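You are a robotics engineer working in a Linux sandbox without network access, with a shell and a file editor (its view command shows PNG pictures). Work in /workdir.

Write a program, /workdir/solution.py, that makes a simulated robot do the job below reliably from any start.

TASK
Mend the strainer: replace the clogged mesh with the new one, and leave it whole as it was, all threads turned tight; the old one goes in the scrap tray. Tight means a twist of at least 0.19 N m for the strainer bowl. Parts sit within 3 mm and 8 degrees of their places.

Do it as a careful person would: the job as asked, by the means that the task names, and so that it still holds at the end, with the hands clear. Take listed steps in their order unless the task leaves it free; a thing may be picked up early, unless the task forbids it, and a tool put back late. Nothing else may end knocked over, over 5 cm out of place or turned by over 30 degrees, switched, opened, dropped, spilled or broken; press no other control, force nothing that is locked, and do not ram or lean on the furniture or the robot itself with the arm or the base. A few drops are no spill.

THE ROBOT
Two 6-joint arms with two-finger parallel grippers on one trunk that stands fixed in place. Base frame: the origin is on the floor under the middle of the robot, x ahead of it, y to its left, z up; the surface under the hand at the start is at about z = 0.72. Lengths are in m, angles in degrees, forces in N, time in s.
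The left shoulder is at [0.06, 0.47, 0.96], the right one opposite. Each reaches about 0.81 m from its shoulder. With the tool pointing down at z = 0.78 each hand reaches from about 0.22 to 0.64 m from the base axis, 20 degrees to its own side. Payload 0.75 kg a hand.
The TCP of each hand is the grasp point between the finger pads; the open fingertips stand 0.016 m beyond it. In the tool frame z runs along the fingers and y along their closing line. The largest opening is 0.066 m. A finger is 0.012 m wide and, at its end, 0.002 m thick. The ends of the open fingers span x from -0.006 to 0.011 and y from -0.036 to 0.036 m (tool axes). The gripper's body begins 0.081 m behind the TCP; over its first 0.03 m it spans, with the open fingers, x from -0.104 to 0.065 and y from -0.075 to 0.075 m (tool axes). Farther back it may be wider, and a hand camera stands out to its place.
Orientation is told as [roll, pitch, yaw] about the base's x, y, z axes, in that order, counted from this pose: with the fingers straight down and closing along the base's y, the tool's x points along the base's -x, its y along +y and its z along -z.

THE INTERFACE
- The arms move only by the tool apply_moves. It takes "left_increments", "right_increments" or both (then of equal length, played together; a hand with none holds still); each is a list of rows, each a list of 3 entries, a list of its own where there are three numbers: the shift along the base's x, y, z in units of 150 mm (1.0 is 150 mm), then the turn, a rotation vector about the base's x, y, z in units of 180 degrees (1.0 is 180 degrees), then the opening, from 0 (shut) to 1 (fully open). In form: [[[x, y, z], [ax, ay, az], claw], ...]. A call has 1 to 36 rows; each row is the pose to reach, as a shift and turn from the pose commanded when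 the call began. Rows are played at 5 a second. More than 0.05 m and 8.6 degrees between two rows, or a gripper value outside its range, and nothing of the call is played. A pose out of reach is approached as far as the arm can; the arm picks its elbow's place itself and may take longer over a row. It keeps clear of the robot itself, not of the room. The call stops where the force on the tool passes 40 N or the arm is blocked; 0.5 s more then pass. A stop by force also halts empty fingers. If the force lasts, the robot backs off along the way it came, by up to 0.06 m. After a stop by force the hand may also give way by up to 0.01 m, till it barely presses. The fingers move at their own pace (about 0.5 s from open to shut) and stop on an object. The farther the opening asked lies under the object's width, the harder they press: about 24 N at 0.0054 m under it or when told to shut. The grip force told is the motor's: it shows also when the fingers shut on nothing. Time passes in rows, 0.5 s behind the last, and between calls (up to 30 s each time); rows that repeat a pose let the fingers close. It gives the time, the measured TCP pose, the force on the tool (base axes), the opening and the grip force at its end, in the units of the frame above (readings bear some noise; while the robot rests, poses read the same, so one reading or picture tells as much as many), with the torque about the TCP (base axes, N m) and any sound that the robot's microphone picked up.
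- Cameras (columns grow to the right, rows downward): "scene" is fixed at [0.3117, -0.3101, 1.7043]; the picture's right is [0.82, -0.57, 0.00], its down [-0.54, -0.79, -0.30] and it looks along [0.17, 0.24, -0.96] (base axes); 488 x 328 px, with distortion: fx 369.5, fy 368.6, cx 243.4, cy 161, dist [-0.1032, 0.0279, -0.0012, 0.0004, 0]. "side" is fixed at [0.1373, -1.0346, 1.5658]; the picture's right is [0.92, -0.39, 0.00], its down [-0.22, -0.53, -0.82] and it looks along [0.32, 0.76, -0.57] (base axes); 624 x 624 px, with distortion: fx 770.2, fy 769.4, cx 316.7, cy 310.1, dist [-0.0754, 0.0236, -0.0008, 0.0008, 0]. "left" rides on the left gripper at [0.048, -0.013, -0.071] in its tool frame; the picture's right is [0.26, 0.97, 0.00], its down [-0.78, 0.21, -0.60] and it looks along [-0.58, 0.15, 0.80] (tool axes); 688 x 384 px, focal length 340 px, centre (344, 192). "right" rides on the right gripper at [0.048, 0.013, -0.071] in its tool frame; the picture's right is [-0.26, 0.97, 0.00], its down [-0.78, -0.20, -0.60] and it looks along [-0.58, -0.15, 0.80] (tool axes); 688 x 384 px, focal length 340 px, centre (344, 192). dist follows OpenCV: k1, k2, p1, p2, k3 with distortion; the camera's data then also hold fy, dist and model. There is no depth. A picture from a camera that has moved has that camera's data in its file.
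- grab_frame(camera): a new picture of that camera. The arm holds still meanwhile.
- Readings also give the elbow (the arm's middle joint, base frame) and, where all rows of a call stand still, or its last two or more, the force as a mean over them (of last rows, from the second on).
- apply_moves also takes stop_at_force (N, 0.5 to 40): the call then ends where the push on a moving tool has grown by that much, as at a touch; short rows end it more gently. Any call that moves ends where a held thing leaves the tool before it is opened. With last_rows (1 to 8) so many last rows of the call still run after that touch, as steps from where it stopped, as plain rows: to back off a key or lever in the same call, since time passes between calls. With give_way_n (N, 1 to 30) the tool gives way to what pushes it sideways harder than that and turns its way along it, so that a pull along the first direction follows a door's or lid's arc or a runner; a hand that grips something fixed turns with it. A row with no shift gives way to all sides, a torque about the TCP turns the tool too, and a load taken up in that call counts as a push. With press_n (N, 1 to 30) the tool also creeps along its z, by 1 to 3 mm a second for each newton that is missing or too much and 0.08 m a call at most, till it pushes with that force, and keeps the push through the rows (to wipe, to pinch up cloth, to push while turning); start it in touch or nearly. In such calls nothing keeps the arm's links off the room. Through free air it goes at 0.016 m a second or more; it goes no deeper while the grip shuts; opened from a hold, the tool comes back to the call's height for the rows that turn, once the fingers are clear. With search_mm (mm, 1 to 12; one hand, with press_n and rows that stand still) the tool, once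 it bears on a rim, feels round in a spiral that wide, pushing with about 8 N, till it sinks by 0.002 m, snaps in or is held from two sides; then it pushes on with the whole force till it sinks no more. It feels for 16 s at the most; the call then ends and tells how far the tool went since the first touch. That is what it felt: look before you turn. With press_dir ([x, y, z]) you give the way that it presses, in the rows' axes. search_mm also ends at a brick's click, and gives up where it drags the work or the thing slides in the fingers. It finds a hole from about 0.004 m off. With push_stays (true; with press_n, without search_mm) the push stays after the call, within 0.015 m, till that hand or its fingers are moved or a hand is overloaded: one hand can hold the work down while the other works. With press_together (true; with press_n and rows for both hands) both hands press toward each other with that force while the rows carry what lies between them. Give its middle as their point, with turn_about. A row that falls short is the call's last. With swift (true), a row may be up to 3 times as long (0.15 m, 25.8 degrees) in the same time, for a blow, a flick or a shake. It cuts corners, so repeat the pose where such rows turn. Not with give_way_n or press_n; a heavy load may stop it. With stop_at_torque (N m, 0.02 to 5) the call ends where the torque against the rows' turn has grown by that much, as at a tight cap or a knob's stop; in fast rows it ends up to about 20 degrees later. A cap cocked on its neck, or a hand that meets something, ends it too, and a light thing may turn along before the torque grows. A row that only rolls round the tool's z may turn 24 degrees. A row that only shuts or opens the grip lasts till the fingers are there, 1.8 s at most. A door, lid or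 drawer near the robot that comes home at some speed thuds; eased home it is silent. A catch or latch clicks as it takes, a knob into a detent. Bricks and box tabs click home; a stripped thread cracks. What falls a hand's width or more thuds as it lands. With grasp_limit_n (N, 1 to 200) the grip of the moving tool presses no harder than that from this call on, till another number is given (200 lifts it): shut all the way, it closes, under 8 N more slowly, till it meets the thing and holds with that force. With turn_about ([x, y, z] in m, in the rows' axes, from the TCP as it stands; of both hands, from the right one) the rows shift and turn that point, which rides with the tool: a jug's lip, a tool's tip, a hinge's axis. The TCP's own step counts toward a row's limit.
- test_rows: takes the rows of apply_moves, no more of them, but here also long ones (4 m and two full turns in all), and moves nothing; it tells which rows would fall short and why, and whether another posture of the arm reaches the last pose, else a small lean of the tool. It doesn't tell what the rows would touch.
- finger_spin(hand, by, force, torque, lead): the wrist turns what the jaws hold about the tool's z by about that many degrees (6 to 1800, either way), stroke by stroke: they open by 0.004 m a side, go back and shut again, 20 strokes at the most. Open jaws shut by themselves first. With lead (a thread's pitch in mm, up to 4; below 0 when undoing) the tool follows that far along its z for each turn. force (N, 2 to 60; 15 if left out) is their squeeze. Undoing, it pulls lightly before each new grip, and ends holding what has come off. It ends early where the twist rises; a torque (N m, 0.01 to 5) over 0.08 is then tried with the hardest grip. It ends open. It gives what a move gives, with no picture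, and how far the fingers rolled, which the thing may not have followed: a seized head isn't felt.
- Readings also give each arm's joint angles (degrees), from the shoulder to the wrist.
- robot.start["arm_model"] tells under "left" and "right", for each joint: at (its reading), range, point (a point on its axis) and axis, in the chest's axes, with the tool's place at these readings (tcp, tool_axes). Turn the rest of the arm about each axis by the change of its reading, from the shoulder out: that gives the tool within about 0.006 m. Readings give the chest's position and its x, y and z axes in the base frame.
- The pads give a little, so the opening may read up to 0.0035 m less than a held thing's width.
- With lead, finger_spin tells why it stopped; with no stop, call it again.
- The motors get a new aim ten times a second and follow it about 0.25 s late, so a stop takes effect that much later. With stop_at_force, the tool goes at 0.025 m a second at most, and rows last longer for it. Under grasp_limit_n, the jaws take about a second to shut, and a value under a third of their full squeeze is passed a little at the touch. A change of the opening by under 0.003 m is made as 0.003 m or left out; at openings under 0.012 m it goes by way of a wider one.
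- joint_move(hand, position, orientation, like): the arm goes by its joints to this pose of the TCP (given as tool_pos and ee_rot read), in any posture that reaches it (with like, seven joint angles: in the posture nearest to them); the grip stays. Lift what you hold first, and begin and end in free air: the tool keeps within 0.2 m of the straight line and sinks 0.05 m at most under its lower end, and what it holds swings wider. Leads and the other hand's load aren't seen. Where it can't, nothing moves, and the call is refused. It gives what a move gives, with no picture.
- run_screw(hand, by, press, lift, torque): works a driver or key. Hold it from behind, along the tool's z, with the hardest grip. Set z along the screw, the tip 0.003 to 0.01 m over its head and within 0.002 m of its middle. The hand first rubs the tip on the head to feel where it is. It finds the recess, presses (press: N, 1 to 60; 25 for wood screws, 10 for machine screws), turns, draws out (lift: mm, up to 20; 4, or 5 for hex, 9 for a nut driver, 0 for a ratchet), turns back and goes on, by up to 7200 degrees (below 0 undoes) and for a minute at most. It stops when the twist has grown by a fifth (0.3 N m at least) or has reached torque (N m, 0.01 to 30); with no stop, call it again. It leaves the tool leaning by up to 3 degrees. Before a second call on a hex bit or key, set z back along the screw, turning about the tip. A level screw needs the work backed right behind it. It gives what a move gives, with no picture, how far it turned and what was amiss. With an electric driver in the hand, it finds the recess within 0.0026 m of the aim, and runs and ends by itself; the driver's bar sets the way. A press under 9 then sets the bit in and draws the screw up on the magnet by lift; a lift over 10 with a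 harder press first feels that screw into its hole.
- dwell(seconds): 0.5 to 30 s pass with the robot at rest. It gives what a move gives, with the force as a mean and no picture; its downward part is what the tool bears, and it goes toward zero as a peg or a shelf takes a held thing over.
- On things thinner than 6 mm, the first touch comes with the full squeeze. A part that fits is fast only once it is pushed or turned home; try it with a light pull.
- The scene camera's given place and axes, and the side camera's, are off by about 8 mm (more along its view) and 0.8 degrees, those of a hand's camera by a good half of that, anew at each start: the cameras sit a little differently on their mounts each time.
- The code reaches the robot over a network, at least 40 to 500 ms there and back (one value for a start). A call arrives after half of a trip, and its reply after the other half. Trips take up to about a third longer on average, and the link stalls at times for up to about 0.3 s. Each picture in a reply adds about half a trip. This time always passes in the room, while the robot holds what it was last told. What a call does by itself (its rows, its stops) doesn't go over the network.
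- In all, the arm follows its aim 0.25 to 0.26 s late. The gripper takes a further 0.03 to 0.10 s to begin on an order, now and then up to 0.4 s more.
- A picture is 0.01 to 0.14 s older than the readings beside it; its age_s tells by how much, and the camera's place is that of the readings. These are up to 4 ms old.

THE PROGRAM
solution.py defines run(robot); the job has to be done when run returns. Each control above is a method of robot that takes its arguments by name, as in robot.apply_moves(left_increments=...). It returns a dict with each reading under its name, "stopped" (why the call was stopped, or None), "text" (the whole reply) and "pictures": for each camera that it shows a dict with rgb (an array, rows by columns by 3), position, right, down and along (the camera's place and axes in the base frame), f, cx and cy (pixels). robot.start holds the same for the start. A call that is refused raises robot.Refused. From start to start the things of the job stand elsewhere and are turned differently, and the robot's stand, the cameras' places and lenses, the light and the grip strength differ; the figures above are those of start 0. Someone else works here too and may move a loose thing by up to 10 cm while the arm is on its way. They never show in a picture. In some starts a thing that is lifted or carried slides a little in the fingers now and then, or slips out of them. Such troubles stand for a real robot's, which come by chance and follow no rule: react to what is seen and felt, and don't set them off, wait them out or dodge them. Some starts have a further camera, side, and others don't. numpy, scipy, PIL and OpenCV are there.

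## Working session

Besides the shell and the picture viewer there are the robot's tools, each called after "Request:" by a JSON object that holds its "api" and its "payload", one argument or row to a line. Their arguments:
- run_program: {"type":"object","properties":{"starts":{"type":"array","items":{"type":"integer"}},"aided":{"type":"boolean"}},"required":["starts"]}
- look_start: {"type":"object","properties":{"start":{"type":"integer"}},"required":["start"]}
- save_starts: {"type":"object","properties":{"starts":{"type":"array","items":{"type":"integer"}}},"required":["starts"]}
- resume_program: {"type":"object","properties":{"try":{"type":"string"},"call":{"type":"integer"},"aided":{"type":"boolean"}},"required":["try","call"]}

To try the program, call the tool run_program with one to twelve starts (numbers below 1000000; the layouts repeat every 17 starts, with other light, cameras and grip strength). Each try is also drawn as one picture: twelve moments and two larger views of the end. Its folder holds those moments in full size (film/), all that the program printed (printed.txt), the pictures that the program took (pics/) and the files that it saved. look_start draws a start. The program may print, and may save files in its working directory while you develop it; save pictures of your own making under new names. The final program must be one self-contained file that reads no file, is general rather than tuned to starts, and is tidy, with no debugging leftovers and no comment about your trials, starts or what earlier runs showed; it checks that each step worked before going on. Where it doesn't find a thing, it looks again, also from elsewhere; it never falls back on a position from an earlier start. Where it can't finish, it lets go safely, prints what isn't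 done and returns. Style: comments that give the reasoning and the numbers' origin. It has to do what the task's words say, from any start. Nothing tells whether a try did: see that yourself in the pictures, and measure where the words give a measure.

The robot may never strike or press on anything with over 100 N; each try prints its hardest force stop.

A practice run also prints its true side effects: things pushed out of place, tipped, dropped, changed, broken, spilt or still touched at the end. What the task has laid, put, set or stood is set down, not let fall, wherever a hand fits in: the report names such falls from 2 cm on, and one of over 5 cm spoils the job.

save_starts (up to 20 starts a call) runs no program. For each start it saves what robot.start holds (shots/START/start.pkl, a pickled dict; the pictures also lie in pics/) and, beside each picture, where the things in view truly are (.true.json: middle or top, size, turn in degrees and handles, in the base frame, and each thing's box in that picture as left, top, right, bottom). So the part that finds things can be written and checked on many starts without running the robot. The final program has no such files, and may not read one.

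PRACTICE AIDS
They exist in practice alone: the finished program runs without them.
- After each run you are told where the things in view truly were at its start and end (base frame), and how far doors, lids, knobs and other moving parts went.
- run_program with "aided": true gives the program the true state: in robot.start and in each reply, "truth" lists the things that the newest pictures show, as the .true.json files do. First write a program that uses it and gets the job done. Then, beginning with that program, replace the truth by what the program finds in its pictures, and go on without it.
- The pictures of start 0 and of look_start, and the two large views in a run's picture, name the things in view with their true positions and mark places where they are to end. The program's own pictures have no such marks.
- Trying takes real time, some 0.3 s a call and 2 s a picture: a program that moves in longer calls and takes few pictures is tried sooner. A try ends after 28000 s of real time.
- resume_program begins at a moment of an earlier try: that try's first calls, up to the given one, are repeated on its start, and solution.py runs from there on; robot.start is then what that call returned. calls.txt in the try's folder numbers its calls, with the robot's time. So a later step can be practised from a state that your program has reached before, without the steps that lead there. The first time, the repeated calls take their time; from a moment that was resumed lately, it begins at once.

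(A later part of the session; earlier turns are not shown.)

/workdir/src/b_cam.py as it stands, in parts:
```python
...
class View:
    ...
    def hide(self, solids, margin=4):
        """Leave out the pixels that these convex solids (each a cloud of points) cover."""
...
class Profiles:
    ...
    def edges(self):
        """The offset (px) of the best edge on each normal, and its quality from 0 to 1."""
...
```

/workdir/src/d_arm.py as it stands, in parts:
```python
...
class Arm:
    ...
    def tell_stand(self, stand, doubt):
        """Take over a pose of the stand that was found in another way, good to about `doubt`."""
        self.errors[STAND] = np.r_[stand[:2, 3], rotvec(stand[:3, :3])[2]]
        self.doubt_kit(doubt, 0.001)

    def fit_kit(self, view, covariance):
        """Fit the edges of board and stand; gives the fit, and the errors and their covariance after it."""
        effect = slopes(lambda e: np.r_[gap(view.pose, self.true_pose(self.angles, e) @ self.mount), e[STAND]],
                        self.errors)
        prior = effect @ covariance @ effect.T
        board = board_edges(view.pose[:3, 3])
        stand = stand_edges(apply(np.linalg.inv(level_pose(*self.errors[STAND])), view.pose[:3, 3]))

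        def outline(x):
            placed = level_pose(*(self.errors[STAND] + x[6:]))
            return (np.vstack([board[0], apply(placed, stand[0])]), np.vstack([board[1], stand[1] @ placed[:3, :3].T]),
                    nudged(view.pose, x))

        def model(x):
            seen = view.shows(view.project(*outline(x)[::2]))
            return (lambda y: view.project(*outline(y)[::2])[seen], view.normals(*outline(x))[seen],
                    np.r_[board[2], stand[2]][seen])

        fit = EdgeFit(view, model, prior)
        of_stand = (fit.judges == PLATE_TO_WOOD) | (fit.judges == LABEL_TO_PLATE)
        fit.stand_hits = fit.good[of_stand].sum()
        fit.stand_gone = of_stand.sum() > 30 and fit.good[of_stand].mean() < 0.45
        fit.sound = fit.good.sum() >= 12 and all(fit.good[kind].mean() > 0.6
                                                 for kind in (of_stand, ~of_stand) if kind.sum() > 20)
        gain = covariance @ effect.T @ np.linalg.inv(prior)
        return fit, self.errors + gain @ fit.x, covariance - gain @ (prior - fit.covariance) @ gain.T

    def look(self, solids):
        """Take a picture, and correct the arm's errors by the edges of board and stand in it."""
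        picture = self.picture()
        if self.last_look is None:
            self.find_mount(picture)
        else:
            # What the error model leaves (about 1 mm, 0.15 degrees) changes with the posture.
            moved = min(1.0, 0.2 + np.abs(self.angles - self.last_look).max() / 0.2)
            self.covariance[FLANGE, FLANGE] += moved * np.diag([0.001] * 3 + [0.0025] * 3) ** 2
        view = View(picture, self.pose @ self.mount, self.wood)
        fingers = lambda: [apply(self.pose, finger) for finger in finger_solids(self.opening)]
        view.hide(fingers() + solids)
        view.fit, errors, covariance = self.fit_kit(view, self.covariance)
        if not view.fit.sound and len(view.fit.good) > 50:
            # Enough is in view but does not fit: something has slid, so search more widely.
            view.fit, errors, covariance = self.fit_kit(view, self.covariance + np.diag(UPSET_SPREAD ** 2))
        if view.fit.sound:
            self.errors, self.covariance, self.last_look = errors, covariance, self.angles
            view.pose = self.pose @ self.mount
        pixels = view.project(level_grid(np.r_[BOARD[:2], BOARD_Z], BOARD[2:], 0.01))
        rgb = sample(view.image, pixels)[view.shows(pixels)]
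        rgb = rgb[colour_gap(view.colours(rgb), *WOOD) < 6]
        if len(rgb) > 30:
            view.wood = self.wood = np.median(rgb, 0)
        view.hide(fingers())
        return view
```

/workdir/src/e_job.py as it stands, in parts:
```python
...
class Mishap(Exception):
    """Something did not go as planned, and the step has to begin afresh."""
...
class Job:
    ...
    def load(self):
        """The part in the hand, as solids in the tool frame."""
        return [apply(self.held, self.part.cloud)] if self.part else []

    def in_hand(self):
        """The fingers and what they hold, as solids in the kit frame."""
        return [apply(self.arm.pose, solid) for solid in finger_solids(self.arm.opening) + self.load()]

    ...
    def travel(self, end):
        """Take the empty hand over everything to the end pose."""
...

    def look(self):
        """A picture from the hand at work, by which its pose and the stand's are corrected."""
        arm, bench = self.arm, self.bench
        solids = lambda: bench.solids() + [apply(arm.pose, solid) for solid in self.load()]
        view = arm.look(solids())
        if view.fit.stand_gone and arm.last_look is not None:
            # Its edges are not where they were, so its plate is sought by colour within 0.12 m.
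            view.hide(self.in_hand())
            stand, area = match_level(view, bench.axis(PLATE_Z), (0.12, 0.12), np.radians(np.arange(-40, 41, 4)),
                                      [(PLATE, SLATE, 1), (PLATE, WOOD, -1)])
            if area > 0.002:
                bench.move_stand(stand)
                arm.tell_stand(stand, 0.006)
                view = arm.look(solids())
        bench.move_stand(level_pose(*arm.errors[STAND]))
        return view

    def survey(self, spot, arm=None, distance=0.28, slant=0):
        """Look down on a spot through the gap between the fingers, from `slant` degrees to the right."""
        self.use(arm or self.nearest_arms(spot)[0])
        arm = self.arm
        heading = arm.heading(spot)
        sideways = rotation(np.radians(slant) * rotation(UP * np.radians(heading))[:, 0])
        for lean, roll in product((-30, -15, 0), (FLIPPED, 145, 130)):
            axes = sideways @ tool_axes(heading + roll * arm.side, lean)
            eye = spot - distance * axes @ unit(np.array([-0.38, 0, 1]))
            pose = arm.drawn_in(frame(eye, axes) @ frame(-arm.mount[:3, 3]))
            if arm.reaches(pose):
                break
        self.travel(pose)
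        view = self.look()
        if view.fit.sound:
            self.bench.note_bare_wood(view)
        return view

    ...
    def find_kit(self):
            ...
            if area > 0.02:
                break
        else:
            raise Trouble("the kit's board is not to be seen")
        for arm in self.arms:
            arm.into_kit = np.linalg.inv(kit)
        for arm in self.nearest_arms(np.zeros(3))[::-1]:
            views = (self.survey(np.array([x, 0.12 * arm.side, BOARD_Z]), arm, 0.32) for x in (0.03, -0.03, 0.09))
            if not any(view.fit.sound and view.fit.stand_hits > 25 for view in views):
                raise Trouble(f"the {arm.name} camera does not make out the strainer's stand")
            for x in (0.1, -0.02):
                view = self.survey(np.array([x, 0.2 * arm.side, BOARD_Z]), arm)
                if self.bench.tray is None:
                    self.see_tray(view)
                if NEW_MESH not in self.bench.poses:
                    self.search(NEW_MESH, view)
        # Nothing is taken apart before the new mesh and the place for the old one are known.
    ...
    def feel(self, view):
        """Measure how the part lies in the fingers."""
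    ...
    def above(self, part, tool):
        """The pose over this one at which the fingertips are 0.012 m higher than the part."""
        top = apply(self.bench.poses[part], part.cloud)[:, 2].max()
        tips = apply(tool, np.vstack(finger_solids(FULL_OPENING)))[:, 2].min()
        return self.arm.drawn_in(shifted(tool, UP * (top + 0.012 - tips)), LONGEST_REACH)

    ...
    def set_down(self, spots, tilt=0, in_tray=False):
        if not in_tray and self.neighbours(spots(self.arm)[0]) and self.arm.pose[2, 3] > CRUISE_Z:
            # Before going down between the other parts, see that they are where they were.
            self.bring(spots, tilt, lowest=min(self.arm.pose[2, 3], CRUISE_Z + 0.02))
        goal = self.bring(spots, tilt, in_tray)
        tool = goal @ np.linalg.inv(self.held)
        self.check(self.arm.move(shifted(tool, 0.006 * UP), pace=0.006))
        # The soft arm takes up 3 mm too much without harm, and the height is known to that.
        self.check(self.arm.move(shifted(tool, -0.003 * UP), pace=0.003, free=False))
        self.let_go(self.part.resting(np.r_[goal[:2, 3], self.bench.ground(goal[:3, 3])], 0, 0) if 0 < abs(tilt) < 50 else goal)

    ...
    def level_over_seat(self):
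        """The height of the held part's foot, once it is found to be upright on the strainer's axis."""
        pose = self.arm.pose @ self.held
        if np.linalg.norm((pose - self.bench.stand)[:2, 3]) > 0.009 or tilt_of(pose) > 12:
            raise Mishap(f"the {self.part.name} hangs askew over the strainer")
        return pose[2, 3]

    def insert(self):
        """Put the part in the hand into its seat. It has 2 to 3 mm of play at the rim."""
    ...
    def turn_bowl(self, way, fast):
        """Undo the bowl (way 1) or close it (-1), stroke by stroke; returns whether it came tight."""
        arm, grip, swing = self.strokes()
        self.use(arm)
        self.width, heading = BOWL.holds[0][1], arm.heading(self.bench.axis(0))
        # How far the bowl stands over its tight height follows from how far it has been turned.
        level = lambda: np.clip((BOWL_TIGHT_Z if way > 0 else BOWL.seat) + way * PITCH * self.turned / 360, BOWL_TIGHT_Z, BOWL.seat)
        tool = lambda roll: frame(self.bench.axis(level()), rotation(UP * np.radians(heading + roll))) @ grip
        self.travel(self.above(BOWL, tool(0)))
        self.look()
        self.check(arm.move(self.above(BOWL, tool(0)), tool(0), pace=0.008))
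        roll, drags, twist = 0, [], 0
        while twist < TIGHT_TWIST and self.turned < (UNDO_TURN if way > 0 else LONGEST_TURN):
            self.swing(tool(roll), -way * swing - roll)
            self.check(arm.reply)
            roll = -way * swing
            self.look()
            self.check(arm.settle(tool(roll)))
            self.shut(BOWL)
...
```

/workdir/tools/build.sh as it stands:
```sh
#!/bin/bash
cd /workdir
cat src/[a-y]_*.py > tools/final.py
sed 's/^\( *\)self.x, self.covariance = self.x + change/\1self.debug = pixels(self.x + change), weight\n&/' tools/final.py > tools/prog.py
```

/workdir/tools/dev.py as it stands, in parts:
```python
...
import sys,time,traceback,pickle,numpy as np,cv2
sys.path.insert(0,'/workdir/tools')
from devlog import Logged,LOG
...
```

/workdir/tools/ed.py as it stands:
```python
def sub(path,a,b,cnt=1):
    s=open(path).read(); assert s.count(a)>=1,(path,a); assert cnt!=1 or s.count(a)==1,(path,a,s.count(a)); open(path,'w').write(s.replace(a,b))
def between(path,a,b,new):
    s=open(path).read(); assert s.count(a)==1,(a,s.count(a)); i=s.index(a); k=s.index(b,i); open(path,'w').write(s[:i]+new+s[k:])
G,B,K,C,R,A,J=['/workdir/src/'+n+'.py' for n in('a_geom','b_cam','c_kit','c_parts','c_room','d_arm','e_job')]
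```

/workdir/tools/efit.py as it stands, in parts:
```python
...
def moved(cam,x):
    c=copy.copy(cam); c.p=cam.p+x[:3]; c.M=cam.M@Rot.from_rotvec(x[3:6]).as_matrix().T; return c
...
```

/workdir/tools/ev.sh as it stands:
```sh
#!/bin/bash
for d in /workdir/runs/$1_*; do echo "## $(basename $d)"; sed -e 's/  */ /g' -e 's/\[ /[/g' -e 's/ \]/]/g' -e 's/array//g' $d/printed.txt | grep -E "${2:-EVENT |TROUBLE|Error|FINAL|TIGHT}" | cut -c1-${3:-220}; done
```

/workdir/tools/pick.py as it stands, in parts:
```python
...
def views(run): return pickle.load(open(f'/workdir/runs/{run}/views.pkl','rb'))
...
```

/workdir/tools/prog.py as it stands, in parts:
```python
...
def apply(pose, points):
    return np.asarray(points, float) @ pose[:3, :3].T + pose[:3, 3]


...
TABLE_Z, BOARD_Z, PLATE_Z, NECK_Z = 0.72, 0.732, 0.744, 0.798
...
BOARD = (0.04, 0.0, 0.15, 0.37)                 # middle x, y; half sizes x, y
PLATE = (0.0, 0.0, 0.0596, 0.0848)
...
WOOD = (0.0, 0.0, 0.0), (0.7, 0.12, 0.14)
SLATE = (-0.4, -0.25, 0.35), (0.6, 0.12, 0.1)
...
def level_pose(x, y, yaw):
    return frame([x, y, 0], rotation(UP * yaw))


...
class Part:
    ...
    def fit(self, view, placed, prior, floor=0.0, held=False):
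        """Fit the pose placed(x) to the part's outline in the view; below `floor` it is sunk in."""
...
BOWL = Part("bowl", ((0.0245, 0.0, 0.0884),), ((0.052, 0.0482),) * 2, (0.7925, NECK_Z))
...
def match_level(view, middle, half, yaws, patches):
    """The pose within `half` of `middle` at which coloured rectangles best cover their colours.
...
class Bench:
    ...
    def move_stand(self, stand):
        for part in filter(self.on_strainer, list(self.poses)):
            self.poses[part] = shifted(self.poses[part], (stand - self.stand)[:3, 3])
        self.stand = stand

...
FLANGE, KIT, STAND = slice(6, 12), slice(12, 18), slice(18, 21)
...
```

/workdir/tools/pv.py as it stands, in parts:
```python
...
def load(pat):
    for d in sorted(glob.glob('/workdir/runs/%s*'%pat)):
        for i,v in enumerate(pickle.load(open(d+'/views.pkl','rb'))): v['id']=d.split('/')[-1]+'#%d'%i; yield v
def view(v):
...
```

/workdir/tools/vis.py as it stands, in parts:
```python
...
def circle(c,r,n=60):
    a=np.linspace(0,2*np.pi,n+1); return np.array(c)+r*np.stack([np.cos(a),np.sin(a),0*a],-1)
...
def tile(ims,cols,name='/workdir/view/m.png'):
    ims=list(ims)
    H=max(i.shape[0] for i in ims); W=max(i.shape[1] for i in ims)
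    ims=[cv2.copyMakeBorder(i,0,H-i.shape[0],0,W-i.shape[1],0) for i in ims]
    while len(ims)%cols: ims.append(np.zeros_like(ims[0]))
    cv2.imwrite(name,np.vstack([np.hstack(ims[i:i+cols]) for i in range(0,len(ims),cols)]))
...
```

Request:
{"api": "run_program", "payload": {
  "starts": [256,257,258,259],
  "aided": true
}}

```text
start 256: the program ran to its end; ended at 840 s after 285 calls; force stops 0; side effects: none; picture: runs/037_start256/film.png
truly, at the start (base frame, m): new mesh middle [0.405, 0.122, 0.765], turned -11.0 degrees; mesh plug middle [0.413, -0.03, 0.852], turned -90.0 degrees; strainer bowl middle [0.413, -0.03, 0.831], turned -90.0 degrees; clogged mesh middle [0.413, -0.03, 0.815], turned -90.0 degrees; scrap tray top [0.483, -0.28, 0.736], turned -90.0 degrees; strainer stand middle [0.413, -0.03, 0.765], turned -90.0 degrees; strainer kit board middle [0.453, -0.03, 0.732], turned -90.0 degrees; scrap tray middle [0.483, -0.28, 0.744], turned -90.0 degrees
truly, at the end (base frame, m): new mesh middle [0.405, 0.122, 0.765], turned -11.0 degrees; mesh plug middle [0.413, -0.031, 0.852], turned -99.0 degrees; strainer bowl middle [0.417, -0.158, 0.776], turned -36.0 degrees; clogged mesh middle [0.413, -0.031, 0.815], turned -90.0 degrees; scrap tray top [0.483, -0.28, 0.736], turned -90.0 degrees; strainer stand middle [0.413, -0.03, 0.765], turned -90.0 degrees; strainer kit board middle [0.453, -0.03, 0.732], turned -90.0 degrees; scrap tray middle [0.483, -0.28, 0.744], turned -90.0 degrees; leaflet middle [0.764, -0.128, 0.853], turned -88.0 degrees

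start 257: the program ran to its end; ended at 792 s after 237 calls; force stops 0; side effects: none; picture: runs/037_start257/film.png
truly, at the start (base frame, m): new mesh middle [0.553, 0.086, 0.765], turned 95.0 degrees; mesh plug middle [0.463, -0.08, 0.852], turned -90.0 degrees; strainer bowl middle [0.463, -0.08, 0.831], turned -90.0 degrees; clogged mesh middle [0.463, -0.08, 0.815], turned -90.0 degrees; scrap tray top [0.533, -0.33, 0.736], turned -90.0 degrees; strainer stand middle [0.463, -0.08, 0.765], turned -90.0 degrees; strainer kit board middle [0.503, -0.08, 0.732], turned -90.0 degrees; scrap tray middle [0.533, -0.33, 0.744], turned -90.0 degrees
truly, at the end (base frame, m): new mesh middle [0.553, 0.086, 0.765], turned 95.0 degrees; mesh plug middle [0.06, -0.175, 0.058], turned -86.0 degrees; strainer bowl middle [0.563, -0.199, 0.776], turned -39.0 degrees; clogged mesh middle [0.463, -0.08, 0.815], turned -90.0 degrees; scrap tray top [0.533, -0.33, 0.736], turned -90.0 degrees; blue thermometer middle [0.598, 0.424, 0.743], turned -90.0 degrees; air vent middle [0.66, 0.424, 0.762], turned -90.0 degrees; square parts block middle [0.629, 0.46, 0.733], turned -90.0 degrees; air vent middle [0.66, 0.496, 0.762], turned -90.0 degrees; blue valve cap middle [0.583, 0.565, 0.735], turned -90.0 degrees; blue valve cap middle [0.583, 0.63, 0.735], turned -90.0 degrees; scrap tray middle [0.533, -0.33, 0.744], turned -90.0 degrees; blue handle middle [0.759, 0.605, 0.73], turned -86.0 degrees

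start 258: the program ran to its end; ended at 589 s after 175 calls; force stops 0; side effects: none; picture: runs/037_start258/film.png
truly, at the start (base frame, m): new mesh middle [0.495, 0.131, 0.765], turned -26.0 degrees; mesh plug middle [0.413, -0.13, 0.852], turned -90.0 degrees; strainer bowl middle [0.413, -0.13, 0.831], turned -90.0 degrees; clogged mesh middle [0.413, -0.13, 0.815], turned -90.0 degrees; scrap tray top [0.483, -0.38, 0.736], turned -90.0 degrees; scrap tray middle [0.483, -0.38, 0.744], turned -90.0 degrees; strainer stand middle [0.413, -0.13, 0.765], turned -90.0 degrees; strainer kit board middle [0.453, -0.13, 0.732], turned -90.0 degrees; leaflet middle [0.765, -0.152, 0.853], turned -88.0 degrees
truly, at the end (base frame, m): new mesh middle [0.495, 0.131, 0.765], turned -26.0 degrees; mesh plug middle [0.412, -0.131, 0.852], turned -160.0 degrees; strainer bowl middle [0.376, -0.326, 0.776], turned -43.0 degrees; clogged mesh middle [0.412, -0.13, 0.815], turned -90.0 degrees; scrap tray top [0.483, -0.38, 0.736], turned -90.0 degrees; strainer stand middle [0.413, -0.13, 0.765], turned -90.0 degrees; strainer kit board middle [0.453, -0.13, 0.732], turned -90.0 degrees; scrap tray middle [0.483, -0.38, 0.744], turned -90.0 degrees; blue valve cap middle [0.533, 0.515, 0.735], turned -90.0 degrees; red thermometer middle [0.548, 0.446, 0.743], turned -90.0 degrees; blue valve cap middle [0.533, 0.58, 0.735], turned -90.0 degrees; leaflet middle [0.765, -0.152, 0.853], turned -88.0 degrees; blue thermometer middle [0.548, 0.374, 0.743], turned -90.0 degrees; air vent middle [0.61, 0.446, 0.762], turned -90.0 degrees; blue valve cap middle [0.598, 0.515, 0.735], turned -90.0 degrees; square parts block middle [0.579, 0.41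, 0.733], turned -90.0 degrees

start 259: the program ran to its end; ended at 648 s after 208 calls; force stops 0; side effects: none; picture: runs/037_start259/film.png
truly, at the start (base frame, m): new mesh middle [0.428, 0.204, 0.765], turned 177.0 degrees; mesh plug middle [0.413, -0.03, 0.852], turned -90.0 degrees; strainer bowl middle [0.413, -0.03, 0.831], turned -90.0 degrees; clogged mesh middle [0.413, -0.03, 0.815], turned -90.0 degrees; scrap tray top [0.483, -0.28, 0.736], turned -90.0 degrees; strainer stand middle [0.413, -0.03, 0.765], turned -90.0 degrees; strainer kit board middle [0.453, -0.03, 0.732], turned -90.0 degrees; scrap tray middle [0.483, -0.28, 0.744], turned -90.0 degrees
truly, at the end (base frame, m): new mesh middle [0.428, 0.204, 0.765], turned 177.0 degrees; mesh plug middle [0.414, -0.028, 0.852], turned -56.0 degrees; strainer bowl middle [0.417, -0.174, 0.776], turned -36.0 degrees; clogged mesh middle [0.414, -0.028, 0.815], turned -90.0 degrees; scrap tray top [0.483, -0.28, 0.736], turned -90.0 degrees; strainer stand middle [0.413, -0.029, 0.765], turned -90.0 degrees; strainer kit board middle [0.453, -0.03, 0.732], turned -90.0 degrees; scrap tray middle [0.483, -0.28, 0.744], turned -90.0 degrees; blue thermometer middle [0.548, 0.474, 0.743], turned -90.0 degrees; red thermometer middle [0.548, 0.546, 0.743], turned -90.0 degrees; blue valve cap middle [0.533, 0.615, 0.735], turned -90.0 degrees; leaflet middle [0.772, 0.01, 0.853], turned -96.0 degrees; square parts block middle [0.579, 0.51, 0.733], turned -90.0 degrees; air vent middle [0.61, 0.474, 0.762], turned -90.0 degrees; air vent middle [0.61, 0.546, 0.762], turned -90.0 degrees; blue valve cap middle [0.533, 0.68, 0.735], turned -90.0 degrees
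```

```bash
cd /workdir; tools/ev.sh 037 'INJECT|STEP|PLAN|FOUND|Trying|Giving|CRASH|STOP|WATCH|UNSOUND|THREAD' 200; grep -A45 'STEP DONE 1' runs/037_start257/printed.txt | cut -c1-220
```

```text
## 037_start256
 FOUND new mesh at [-8.4 151.4 764.5] tilt 0 err [-0.4 -0.6 -0.5] truetilt 0
INJECT stand [-30.0 -83.8 0.0]
THREAD 1 (False, np.False_) turned 1500
STEP DONE 0
PLAN bowl right lean 6 roll -159 open 66 tilt 0 spot [2.0 -130.0 732.0]
INJECT stand [38.5 -71.6 0.0]
PLAN plug right lean 0 roll -160 open 66 tilt 0 spot [-30.0 -194.0 732.0]
STEP DONE 1
INJECT stand [-5.9 58.1 0.0]
PLAN plug right lean 18 roll -92 open 26 tilt 0 spot [-0.5 51.0 840.0]
look#34 c155 approach right 0/3 UNSOUND chg [0.0 0.0 0.0] stand [-0.6 50.8] true [-0.0 0.0] -90.0
look#37 c173 bring right 66/105 UNSOUND chg [0.0 0.0 0.0] stand [-0.9 50.7] true [-0.0 0.0] -90.0
look#38 c179 insert right 59/100 UNSOUND chg [0.0 0.0 0.0] stand [-0.9 50.7] true [-0.0 0.0] -90.0
look#39 c185 insert right 53/84 UNSOUND chg [0.0 0.0 0.0] stand [-0.9 50.7] true [-0.0 0.0] -90.0
Trying again: the plug did not stay as it was put.
 FOUND plug at [3.2 99.8 744.8] tilt 121 err [-0.8 0.8 0.8] truetilt 122
PLAN plug left lean 121 roll 120 open 43 tilt -121 spot [50.0 158.0 732.0]
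Trying again: the plug did not stay as it was put.
 FOUND plug at [13.1 233.6 744.6] tilt 122 err [0.1 0.6 -0.4] truetilt 122
PLAN plug left lean 77 roll 24 open 66 tilt -27 spot [18.0 238.0 732.0]
look#53 c249 bring left 0/5 UNSOUND chg [0.0 0.0 0.0] stand [-0.6 -1.8] true [-0.0 0.0] -90.0
look#54 c254 let_go left 0/6 UNSOUND chg [0.0 0.0 0.0] stand [-0.6 -1.8] true [-0.0 0.0] -90.0
PLAN plug left lean 18 roll 156 open 66 tilt 0 spot [-0.6 -1.8 840.0]
look#57 c265 take left 0/6 UNSOUND chg [0.0 0.0 0.0] stand [-0.6 -1.9] true [-0.0 0.0] -90.0
STEP DONE 2
## 037_start257
 FOUND new mesh at [90.4 164.8 764.3] tilt 0 err [0.4 -1.2 -0.7] truetilt 0
INJECT stand [-39.1 -58.0 0.0]
THREAD 1 (False, np.False_) turned 1500
STEP DONE 0
PLAN bowl right lean 0 roll -160 open 66 tilt 0 spot [2.0 -130.0 732.0]
 go c99 t321 take [-1.6 -2.6 940.0] miss [-0.2 0.1 -4.5] F [-3.1 -4.1 -1.2] w 0.0 st 0.583 lag [0.3 -1.2 -0.5] STOP stopped in row 10 (right hand): the held thing left the tool; the commanded pose is 
Trying again: the bowl slipped out of the fingers.
PLAN bowl right lean 6 roll 159 open 66 tilt 0 spot [2.0 -130.0 732.0]
INJECT stand [-36.3 -42.5 0.0]
PLAN plug right lean 0 roll -160 open 66 tilt 0 spot [66.0 -130.0 732.0]
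Trying again: the plug is not where it was.
PLAN plug right lean 6 roll 159 open 66 tilt 0 spot [-62.0 -130.0 732.0]
STEP DONE 1
INJECT stand [-44.2 26.5 0.0]
look#32 c159 survey right 96/141 UNSOUND chg [0.0 0.0 0.0] stand [-164.6 -86.0] true [0.0 0.0] -90.0
PLAN plug right lean 0 roll -64 open 66 tilt 0 spot [-164.6 -86.0 840.0]
look#37 c176 bring right 84/107 UNSOUND chg [0.0 0.0 0.0] stand [-172.6 -86.0] true [0.0 0.0] -90.0
look#38 c179 insert right 69/121 UNSOUND chg [0.0 0.0 0.0] stand [-172.6 -86.0] true [0.0 0.0] -90.0
look#39 c183 insert right 63/91 UNSOUND chg [0.0 0.0 0.0] stand [-172.6 -86.0] true [0.0 0.0] -90.0
look#40 c187 let_go right 116/150 UNSOUND chg [0.0 0.0 0.0] stand [-172.6 -86.0] true [0.0 0.0] -90.0
Trying again: the plug did not stay as it was put.
look#41 c192 survey right 16/110 UNSOUND chg [0.0 0.0 0.0] stand [-292.6 -58.0] true [0.0 0.0] -90.0
look#42 c195 survey right 93/132 UNSOUND chg [0.0 0.0 0.0] stand [-172.6 -82.0] true [0.0 0.0] -90.0
look#43 c198 survey right 97/150 UNSOUND chg [0.0 0.0 0.0] stand [-168.6 -182.0] true [0.0 0.0] -90.0
look#45 c202 survey right 89/123 UNSOUND chg [0.0 0.0 0.0] stand [-169.6 -181.9] true [0.0 0.0] -90.0
look#47 c207 survey right 95/125 UNSOUND chg [0.0 0.0 0.0] stand [-169.6 -181.9] true [0.0 0.0] -90.0
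look#52 c223 survey left 72/100 UNSOUND chg [0.0 0.0 0.0] stand [-169.6 -181.9] true [0.0 0.0] -90.0
Giving up the plug is nowhere to be seen
## 037_start258
 FOUND new mesh at [82.5 260.9 765.2] tilt 0 err [0.5 -0.1 0.2] truetilt 0
INJECT stand [21.6 65.2 0.0]
look#7 c27 turn_bowl right 74/90 UNSOUND chg [0.0 0.0 0.0] stand [21.2 66.5] true [-0.0 0.0] -90.0
THREAD 1 (False, np.False_) turned 1500
STEP DONE 0
PLAN bowl right lean 0 roll -160 open 66 tilt 0 spot [2.0 -130.0 732.0]
INJECT stand [-23.3 -15.9 0.0]
PLAN plug right lean 0 roll -160 open 66 tilt 0 spot [98.0 -98.0 732.0]
STEP DONE 1
INJECT stand [19.1 53.8 0.0]
look#29 c134 survey right 138/219 UNSOUND chg [0.0 0.0 0.0] stand [18.4 54.6] true [-0.0 0.0] -90.0
PLAN plug right lean 0 roll 160 open 66 tilt 0 spot [18.4 54.6 840.0]
 WATCH MOVED bowl at [-38.8 -197.9 774.9] tilt 0 err [-1.8 -1.9 -1.1] truetilt 0
Trying again: something has been moved.
look#31 c144 survey right 141/199 UNSOUND chg [0.0 0.0 0.0] stand [-1.0 62.3] true [-0.0 0.0] -90.0
PLAN plug right lean 0 roll -160 open 66 tilt 0 spot [-1.0 62.3 840.0]
STEP DONE 2
## 037_start259
look#1 c12 survey right 141/223 UNSOUND chg [0.0 0.0 0.0] stand [-1.4 0.2] true [-0.0 0.0] -90.0
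 FOUND new mesh at [15.1 233.9 764.1] tilt 0 err [0.1 -0.1 -0.9] truetilt 0
INJECT stand [37.5 53.4 0.0]
Trying again: the fingers did not close on the bowl.
look#15 c57 turn_bowl right 96/120 UNSOUND chg [0.0 0.0 0.0] stand [-0.8 -1.5] true [-0.0 0.0] -90.0
look#16 c60 turn_bowl right 8/28 UNSOUND chg [0.0 0.0 0.0] stand [-0.8 -1.5] true [-0.0 0.0] -90.0
Trying again: the fingers did not close on the bowl.
THREAD 1 (False, np.False_) turned 1500
STEP DONE 0
PLAN bowl right lean 6 roll -159 open 66 tilt 0 spot [2.0 -146.0 732.0]
INJECT stand [46.1 3.9 0.0]
PLAN plug right lean 18 roll -158 open 66 tilt 0 spot [82.0 -146.0 732.0]
look#38 c168 bring right 8/8 UNSOUND chg [0.0 0.0 0.0] stand [-0.6 2.9] true [-0.0 1.0] -90.0
look#39 c173 let_go right 10/10 UNSOUND chg [0.0 0.0 0.0] stand [-0.6 2.9] true [-0.0 1.0] -90.0
STEP DONE 1
INJECT stand [19.9 34.9 0.0]
look#40 c176 survey right 146/219 UNSOUND chg [0.0 0.0 0.0] stand [19.4 37.8] true [-0.0 1.0] -90.0
PLAN plug right lean 18 roll -93 open 66 tilt 0 spot [19.4 37.8 840.0]
look#42 c181 approach right 10/10 UNSOUND chg [0.0 0.0 0.0] stand [19.4 37.7] true [-0.0 1.0] -90.0
look#43 c189 take right 10/10 UNSOUND chg [0.0 0.0 0.0] stand [19.4 37.7] true [-0.0 1.0] -90.0
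look#44 c191 bring right 83/120 UNSOUND chg [0.0 0.0 0.0] stand [19.4 37.7] true [-0.0 1.0] -90.0
STEP DONE 2
STEP DONE 1
INJECT stand [-44.2 26.5 0.0]
    go c154 t495 travel [-65.6 -130.6 860.4] miss [0.7 0.9 0.5] F [2.9 2.1 -0.7] w 0.066 st 0.412 lag [0.1 -1.3 -0.2] 
    go c157 t516 travel [-100.5 -167.9 917.6] miss [0.9 1.6 4.2] F [3.7 1.7 1.3] w 0.066 st 0.307 lag [0.0 -0.7 -0.2] 
look#32 c159 survey right 96/141 UNSOUND chg [0.0 0.0 0.0] stand [-164.6 -86.0] true [0.0 0.0] -90.0
  track plug True 1.0 at [-59.9 -128.5 745.7] tilt 0 err [1.1 -1.5 1.7] truetilt 0
PLAN plug right lean 0 roll -64 open 66 tilt 0 spot [-164.6 -86.0 840.0]
    go c160 t524 travel [-57.2 -129.8 865.4] miss [-0.6 -0.7 0.1] F [-1.8 -2.7 -1.4] w 0.066 st 0.440 lag [0.1 -1.0 -0.6] 
look#33 c161 approach right 89/94 ok chg [0.1 -0.1 -0.3] stand [-168.4 -86.0] true [0.0 0.0] -90.0
  search bowl merit 0.37 at [222.4 -188.7 765.9] tilt 0 err [122.4 -69.7 -10.1] truetilt 0
  watch bowl at [2.9 -130.6 777.3] tilt 0 err [-97.1 -11.6 1.3] truetilt 0
    go c162 t530 travel [-57.2 -129.8 786.2] miss [1.0 -0.2 0.4] F [3.1 1.9 -0.9] w 0.066 st 0.429 lag [0.0 -1.1 -0.3] 
look#34 c163 approach right 39/48 ok chg [-0.4 -0.1 -0.0] stand [-169.5 -86.0] true [0.0 0.0] -90.0
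  track plug True 1.0 at [-60.4 -126.9 744.7] tilt 0 err [0.6 0.1 0.7] truetilt 0
    go c164 t533 approach [-57.8 -128.3 762.2] miss [-1.4 -0.1 -1.5] F [-1.8 -0.5 -1.3] w 0.066 st 0.429 lag [-0.1 -1.2 -0.4] 
    go c165 t536 settle [-57.8 -128.3 762.2] miss [-0.3 -0.4 -1.3] F [1.9 0.3 -0.9] w 0.066 st 0.429 lag [-0.0 -1.2 -0.4] 
    go c166 t538 settle [-57.8 -128.3 762.2] miss [0.5 1.1 -0.0] F [1.9 1.3 -0.4] w 0.066 st 0.429 lag [-0.1 -1.3 -0.1] 
    go c167 t540 settle [-57.8 -128.3 762.2] miss [0.1 0.7 -0.3] F [1.0 0.5 -1.1] w 0.066 st 0.429 lag [-0.1 -1.3 -0.4] 
  shut 0.0136
    go c169 t545 take [-56.8 -128.2 776.0] miss [-0.4 -1.5 -1.9] F [-1.6 -0.5 -1.2] w 0.0136 st 0.429 lag [-0.2 -1.5 -0.4] 
    go c170 t548 take [-56.8 -128.2 803.5] miss [-0.7 -1.3 -1.0] F [-4.0 -2.3 -2.3] w 0.0136 st 0.431 lag [-0.1 -1.4 -0.4] 
look#35 c171 take right 44/53 ok chg [0.0 -0.0 -0.0] stand [-169.5 -86.0] true [0.0 0.0] -90.0
  feel plug slid 1.4 share 1.00 at [-61.0 -127.8 786.0] tilt 0 err [-0.0 0.2 -0.0] truetilt 0
    go c172 t551 bring [-57.5 -129.4 809.8] miss [-0.0 -1.0 -1.0] F [-0.5 -0.8 -0.9] w 0.0136 st 0.431 lag [-0.1 -1.4 -0.2] 
    go c173 t556 bring [-120.6 -104.5 884.4] miss [0.6 -0.3 -0.8] F [1.5 1.6 -2.0] w 0.0136 st 0.416 lag [-0.0 -1.4 -0.1] 
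look#36 c174 bring right 95/103 ok chg [0.1 -0.2 -0.1] stand [-172.6 -86.0] true [0.0 0.0] -90.0
  feel plug slid 0.1 share 1.00 at [-123.7 -103.9 867.2] tilt 0 err [0.3 0.1 0.2] truetilt 0
    go c175 t560 bring [-168.8 -86.6 896.6] miss [-0.1 -1.6 -0.4] F [-0.4 -0.3 -1.3] w 0.0136 st 0.403 lag [0.0 -1.1 -0.3] 
look#37 c176 bring right 84/107 UNSOUND chg [0.0 0.0 0.0] stand [-172.6 -86.0] true [0.0 0.0] -90.0
  feel plug slid 0.2 share 1.00 at [-172.8 -87.5 880.1] tilt 0 err [0.2 0.5 0.1] truetilt 0
    go c177 t562 settle [-168.7 -86.7 896.3] miss [-0.7 0.1 -0.1] F [1.2 1.5 0.1] w 0.0136 st 0.403 lag [-0.1 -1.1 -0.3] 
    go c178 t565 insert [-168.7 -86.7 881.7] miss [-0.1 0.0 1.1] F [-0.9 -0.8 -0.7] w 0.0136 st 0.398 lag [-0.1 -1.0 -0.2] 
look#38 c179 insert right 69/121 UNSOUND chg [0.0 0.0 0.0] stand [-172.6 -86.0] true [0.0 0.0] -90.0
  feel plug slid 0.0 share 0.00 at [-172.7 -85.9 866.6] tilt 0 err [0.3 0.1 0.6] truetilt 0
    go c180 t568 settle [-168.7 -86.7 879.7] miss [-0.2 -1.4 0.3] F [-1.9 -2.2 -1.8] w 0.0136 st 0.397 lag [-0.1 -1.1 -0.3] 
    go c181 t570 settle [-168.7 -86.7 879.7] miss [-0.0 -0.2 -0.2] F [1.9 1.7 -0.4] w 0.0136 st 0.397 lag [-0.1 -1.1 -0.2] 
    go c182 t574 insert [-168.7 -86.7 861.7] miss [-0.1 -0.3 0.2] F [1.8 1.4 -0.2] w 0.0136 st 0.392 lag [-0.2 -1.0 -0.3] 
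look#39 c183 insert right 63/91 UNSOUND chg [0.0 0.0 0.0] stand [-172.6 -86.0] true [0.0 0.0] -90.0
  feel plug slid 0.0 share 0.00 at [-172.7 -86.3 845.7] tilt 0 err [-0.7 0.7 0.7] truetilt 0
    go c184 t577 insert [-168.7 -86.7 866.7] miss [0.8 0.1 -0.3] F [1.5 -0.1 -0.8] w 0.0136 st 0.394 lag [-0.0 -1.1 -0.2] 
    go c186 t582 let_go [-168.0 -87.6 893.1] miss [-0.2 -0.8 -0.6] F [-1.1 -1.0 -0.8] w 0.066 st 0.401 lag [-0.1 -1.0 -0.5] 
look#40 c187 let_go right 116/150 UNSOUND chg [0.0 0.0 0.0] stand [-172.6 -86.0] true [0.0 0.0] -90.0
  track plug False 0.0 at [-172.6 -86.0 852.5] tilt 0 err [230.4 9.0 794.5] truetilt 122
Trying again: the plug did not stay as it was put.
    go c189 t588 recover [-168.5 -88.8 932.9] miss [0.4 -0.5 0.8] F [0.6 0.3 -0.6] w 0.066 st 0.415 lag [-0.0 -0.9 -0.4] 
    go c190 t595 travel [-200.3 -134.3 917.6] miss [0.0 -0.1 1.3] F [-0.9 0.6 -2.4] w 0.066 st 0.265 lag [-0.2 -0.7 -0.3] 
```

```bash
cd /workdir; cat > /tmp/e3.py <<'E'
import sys; sys.path.insert(0,'/workdir/tools')
from ed import *
between(J,'    def look(self):','    def survey(self','''    def look(self):
        """A picture from the hand at work, by which its pose and the stand's are corrected."""
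        arm, bench = self.arm, self.bench
        solids = lambda: bench.solids() + [apply(arm.pose, solid) for solid in self.load()]
        view = arm.look(solids())
        if view.fit.at_odds and arm.last_look is not None:
            # The stand may have been moved. Its plate is sought by colour, and must prove itself by its edges.
            before = bench.stand, arm.errors.copy(), arm.covariance.copy()
            view.hide(self.in_hand())
            bench.move_stand(match_level(view, np.r_[BOARD[:2], PLATE_Z], (0.09, 0.15), np.radians(range(-40, 41, 4)),
                                         [(PLATE, SLATE, 1), (PLATE, WOOD, -1)])[0])
            arm.tell_stand(bench.stand, 0.006)
            view = arm.look(solids())
            if not view.fit.shows_stand:
                _, arm.errors, arm.covariance = before
                view.fit.at_odds, view.pose = True, arm.pose @ arm.mount
        bench.move_stand(level_pose(*arm.errors[STAND]))
        return view

    def look_at_strainer(self):
        view = self.look()
        if view.fit.at_odds:
            raise Mishap("the strainer is not where it was")
        return view

''')
sub(J,'''before = bench.stand, arm.errors.copy(), arm.covariance.copy()''','''before = arm.errors.copy(), arm.covariance.copy()''')
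sub(J,'''_, arm.errors, arm.covariance = before''','''arm.errors, arm.covariance = before''')
sub(J,'view.fit.sound and view.fit.stand_hits > 25','view.fit.shows_stand')
sub(A,'''        fit.stand_hits = fit.good[of_stand].sum()
        fit.stand_gone = of_stand.sum() > 30 and fit.good[of_stand].mean() < 0.45
''','')
sub(A,'''if kind.sum() > 20)
''','''if kind.sum() > 20)
        fit.shows_stand = fit.sound and fit.good[of_stand].sum() > 25
        fit.at_odds = not fit.sound and len(fit.good) > 50
''')
sub(A,'if not view.fit.sound and len(view.fit.good) > 50:','if view.fit.at_odds:')
sub(J,'''        self.travel(self.above(BOWL, tool(0)))
        self.look()
''','''        self.travel(self.above(BOWL, tool(0)))
        self.look_at_strainer()
''')
sub(J,'''pace=0.006))
            self.feel(self.look())
            self.level_over_seat()''','''pace=0.006))
            self.feel(self.look_at_strainer())
            self.level_over_seat()''')
E
python3 /tmp/e3.py; tools/build.sh; cat > /tmp/k1.py <<'E'
import sys; sys.path.insert(0,'/workdir/tools')
from vis import *
ims=[]
for run,i in [a.split('#') for a in sys.argv[1:]]:
    v=pickle.load(open(glob.glob(f'/workdir/runs/{run}*')[0]+'/views.pkl','rb'))[int(i)]
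    im=np.ascontiguousarray(cv2.imdecode(v['picture']['rgb'],1)[:,:,::-1])
    if v['kit'] is not None:
        for p,w in zip(*v['kit']): cv2.circle(im,tuple((p+.5).astype(int)),2,(0,255,0) if w>.25 else (0,0,255),-1)
    cv2.putText(im,run+'#'+i+' '+v['tag'],(5,20),0,.6,(0,255,255),2); ims.append(im)
tile(ims,min(3,len(ims)))
E
python3 /tmp/k1.py 037_start259#1 037_start259#15 030_start214#6 030_start216#42 033_start234#54 036_start252#57; grep -A22 'INJECT stand .37.5' runs/037_start259/printed.txt | grep -v ' go '
```

```text
INJECT stand [37.5 53.4 0.0]
STROKES left lean 12 swing 60
look#9 c31 turn_bowl left 77/93 ok chg [0.3 1.5 -0.9] stand [36.9 51.2] true [-0.0 0.0] -90.0
look#10 c34 turn_bowl left 47/55 ok chg [2.2 -0.7 0.7] stand [-0.0 51.1] true [-0.0 0.0] -90.0
Trying again: the fingers did not close on the bowl.
look#11 c45 survey left 185/187 ok chg [-1.7 5.4 -0.8] stand [-1.0 6.4] true [-0.0 0.0] -90.0
  track bowl False 0.0 at [-1.0 6.4 830.7] tilt 0 err [-1.0 6.4 -0.3] truetilt 0
  search bowl merit 0.35 at [-124.3 181.7 744.0] tilt 89 err [-124.3 181.7 -87.0] truetilt 0
look#12 c47 survey left 178/178 ok chg [0.2 -6.5 0.5] stand [-1.0 -1.6] true [-0.0 0.0] -90.0
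  track bowl False 0.0 at [-1.0 -1.6 830.7] tilt 0 err [-1.0 -1.6 -0.3] truetilt 0
  search bowl merit 0.33 at [-119.4 -54.3 744.0] tilt 92 err [-119.4 -54.3 -87.0] truetilt 0
```

View /workdir/view/m.png

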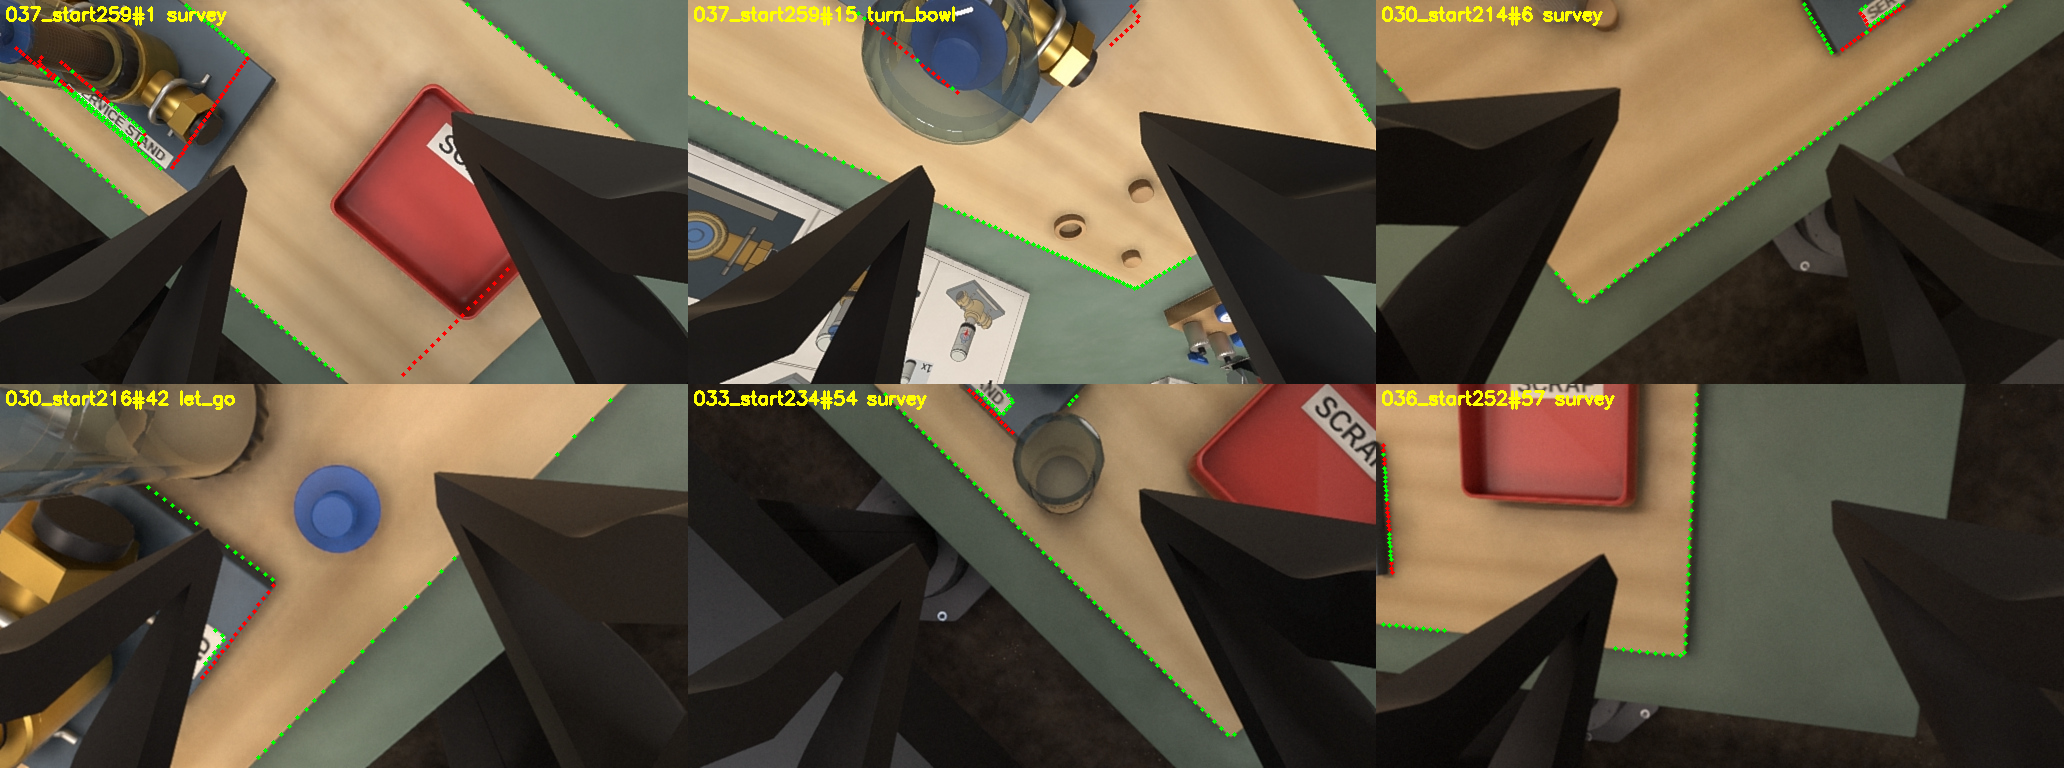

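```bash
cd /workdir; grep -E 'look#[0-9] ' runs/037_start259/printed.txt; python3 /tmp/k1.py 037_start259#0 037_start259#1 037_start259#2; for r in runs/0{28,30,33,34,35,36,37}*; do grep -E 'look#' $r/printed.txt | awk -v r=${r#runs/} '$3=="survey" && !s[$4]++ {printf "%s %s %s %s %s %s %s | ", r,$4,$5,$6,$8,$9,$10} END{print ""}'; done
```

```text
look#0 c10 survey right 160/222 ok chg [-1.7 -10.9 0.6] stand [-1.4 0.2] true [-0.0 0.0] -90.0
look#1 c12 survey right 141/223 UNSOUND chg [0.0 0.0 0.0] stand [-1.4 0.2] true [-0.0 0.0] -90.0
look#2 c14 survey right 52/68 ok chg [2.1 -0.5 0.4] stand [-1.4 0.3] true [-0.0 0.0] -90.0
look#3 c16 survey right 147/170 ok chg [-1.2 31.2 -5.8] stand [-1.3 -10.9] true [-0.0 0.0] -90.0
look#4 c18 survey right 151/152 ok chg [1.1 7.9 7.0] stand [-0.8 -8.1] true [-0.0 0.0] -90.0
look#5 c22 survey left 135/136 ok chg [4.7 41.3 -0.3] stand [-0.4 -2.2] true [-0.0 0.0] -90.0
look#6 c24 survey left 187/191 ok chg [-1.0 1.8 -0.4] stand [-0.6 -2.2] true [-0.0 0.0] -90.0
look#7 c26 survey left 68/68 ok chg [-0.8 0.2 -1.0] stand [-0.6 -2.2] true [-0.0 0.0] -90.0
look#8 c28 survey left 64/64 ok chg [0.1 0.4 0.0] stand [-0.6 -2.2] true [-0.0 0.0] -90.0
look#9 c31 turn_bowl left 77/93 ok chg [0.3 1.5 -0.9] stand [36.9 51.2] true [-0.0 0.0] -90.0
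028_start153 left 221/221 ok [8.1 1.7 0.8] | 028_start153 right 237/237 ok [6.9 6.1 -3.6] | 
028_start155 left 232/232 ok [-2.5 -19.8 4.0] | 028_start155 right 222/224 ok [0.0 -18.8 -1.3] | 
028_start156 left 203/203 ok [-5.0 -12.2 0.9] | 028_start156 right 234/234 ok [-4.4 -17.2 3.5] | 
028_start162 left 216/216 ok [10.1 -4.9 -4.0] | 028_start162 right 217/224 ok [11.7 -5.9 -4.3] | 
028_start163 right 239/239 ok [9.9 -2.6 1.9] | 028_start163 left 228/228 ok [7.1 1.8 0.5] | 
028_start171 left 204/204 ok [15.0 -7.0 -1.4] | 028_start171 right 250/252 ok [18.3 -4.6 4.0] | 
030_start204 left 223/223 ok [-2.1 -11.3 0.8] | 030_start204 right 237/238 ok [9.9 -5.7 -3.1] | 
030_start205 left 207/207 ok [-9.0 -14.4 -1.9] | 030_start205 right 220/220 ok [-4.5 -10.7 4.3] | 
030_start206 left 235/235 ok [-7.8 -26.3 4.1] | 030_start206 right 191/192 ok [-4.5 -26.7 -1.2] | 
030_start207 left 214/214 ok [6.9 -16.8 1.1] | 030_start207 right 246/248 ok [7.8 -21.0 3.7] | 
030_start208 left 168/168 ok [6.8 25.8 -0.9] | 030_start208 right 242/246 ok [3.5 17.8 1.2] | 
030_start209 left 170/170 ok [-11.5 16.2 -1.8] | 030_start209 right 139/139 ok [-15.8 12.7 -7.7] | 
030_start210 left 237/241 ok [22.3 -14.0 -0.2] | 030_start210 right 226/230 ok [24.3 -16.0 1.2] | 
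030_start211 left 181/181 ok [10.8 5.2 -0.7] | 030_start211 right 211/212 ok [5.1 -2.4 -3.6] | 
030_start212 left 194/194 ok [6.7 3.9 -2.2] | 030_start212 right 224/224 ok [6.5 -6.0 -0.9] | 
030_start213 left 160/160 ok [-11.5 14.9 -3.2] | 030_start213 right 195/195 ok [-14.1 12.9 -5.3] | 
030_start214 right 238/238 ok [5.4 17.2 1.8] | 030_start214 left 214/215 ok [2.4 22.0 0.2] | 
030_start216 left 207/207 ok [-2.9 18.5 0.6] | 030_start216 right 255/256 ok [-2.2 6.7 8.1] | 
033_start222 left 217/217 ok [7.3 -15.0 -1.8] | 033_start222 right 242/242 ok [11.1 -11.7 3.9] | 
033_start228 left 151/151 ok [-9.3 -1.6 -1.3] | 033_start228 right 125/125 ok [-15.7 -11.8 -3.8] | 
033_start231 right 219/219 ok [6.3 -14.3 2.2] | 033_start231 left 249/249 ok [2.6 -9.7 -0.0] | 
033_start234 left 209/210 ok [-4.6 6.2 9.0] | 033_start234 right 229/229 ok [-4.5 6.8 -1.4] | 
034_start163 right 239/239 ok [10.2 -2.6 2.2] | 034_start163 left 227/227 ok [7.4 1.8 0.1] | 
034_start209 left 171/171 ok [-11.5 16.2 -2.0] | 034_start209 right 137/137 ok [-15.8 12.6 -7.7] | 
034_start238 left 220/220 ok [-8.9 -26.5 0.6] | 034_start238 right 186/187 ok [-6.8 -21.3 -2.2] | 
034_start247 left 176/176 ok [-8.2 -5.8 -3.6] | 034_start247 right 176/176 ok [-9.2 -8.2 -3.9] | 
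035_start238 left 221/221 ok [-8.9 -26.5 0.4] | 035_start238 right 182/182 ok [-7.0 -21.2 -2.5] | 
035_start239 left 190/190 ok [-1.7 -5.7 -2.1] | 035_start239 right 245/245 ok [2.4 -3.9 3.9] | 
035_start240 left 203/203 ok [-9.7 7.3 4.0] | 035_start240 right 217/217 ok [-9.1 8.3 -2.1] | 
035_start241 left 206/206 ok [-1.5 -10.9 1.2] | 035_start241 right 231/232 ok [-0.5 -18.0 3.8] | 
035_start248 right 241/242 ok [17.4 -2.7 2.0] | 035_start248 left 239/241 ok [14.6 1.9 0.3] | 
035_start250 left 239/240 ok [3.8 -0.8 0.5] | 035_start250 right 263/265 ok [6.8 -13.1 8.8] | 
036_start251 left 229/229 ok [7.1 -19.3 9.2] | 036_start251 right 221/222 ok [-0.5 -19.6 -0.7] | 
036_start252 left 192/192 ok [-5.1 7.5 -0.3] | 036_start252 right 199/199 ok [-7.6 7.6 -5.5] | 
036_start253 left 222/222 ok [-6.7 -28.6 -3.9] | 036_start253 right 212/213 ok [-2.0 -24.7 4.1] | 
036_start254 left 175/177 ok [22.1 5.0 -6.7] | 036_start254 right 263/269 ok [23.2 3.2 3.5] | 
036_start255 left 177/177 ok [-11.1 9.1 1.0] | 036_start255 right 202/202 ok [-14.5 14.2 -5.0] | 
036_start265 right 234/234 ok [2.7 -2.5 2.2] | 036_start265 left 221/221 ok [-1.4 1.4 -0.1] | 
037_start256 left 207/207 ok [7.2 -11.6 -1.8] | 037_start256 right 240/240 ok [11.3 -7.6 3.8] | 
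037_start257 left 236/236 ok [-1.2 -3.1 4.5] | 037_start257 right 222/222 ok [-2.0 -4.6 -1.8] | 
037_start258 left 174/174 ok [4.3 12.0 1.6] | 037_start258 right 265/266 ok [2.3 6.7 3.5] | 
037_start259 right 160/222 ok [-1.7 -10.9 0.6] | 037_start259 left 135/136 ok [4.7 41.3 -0.3] | 
```

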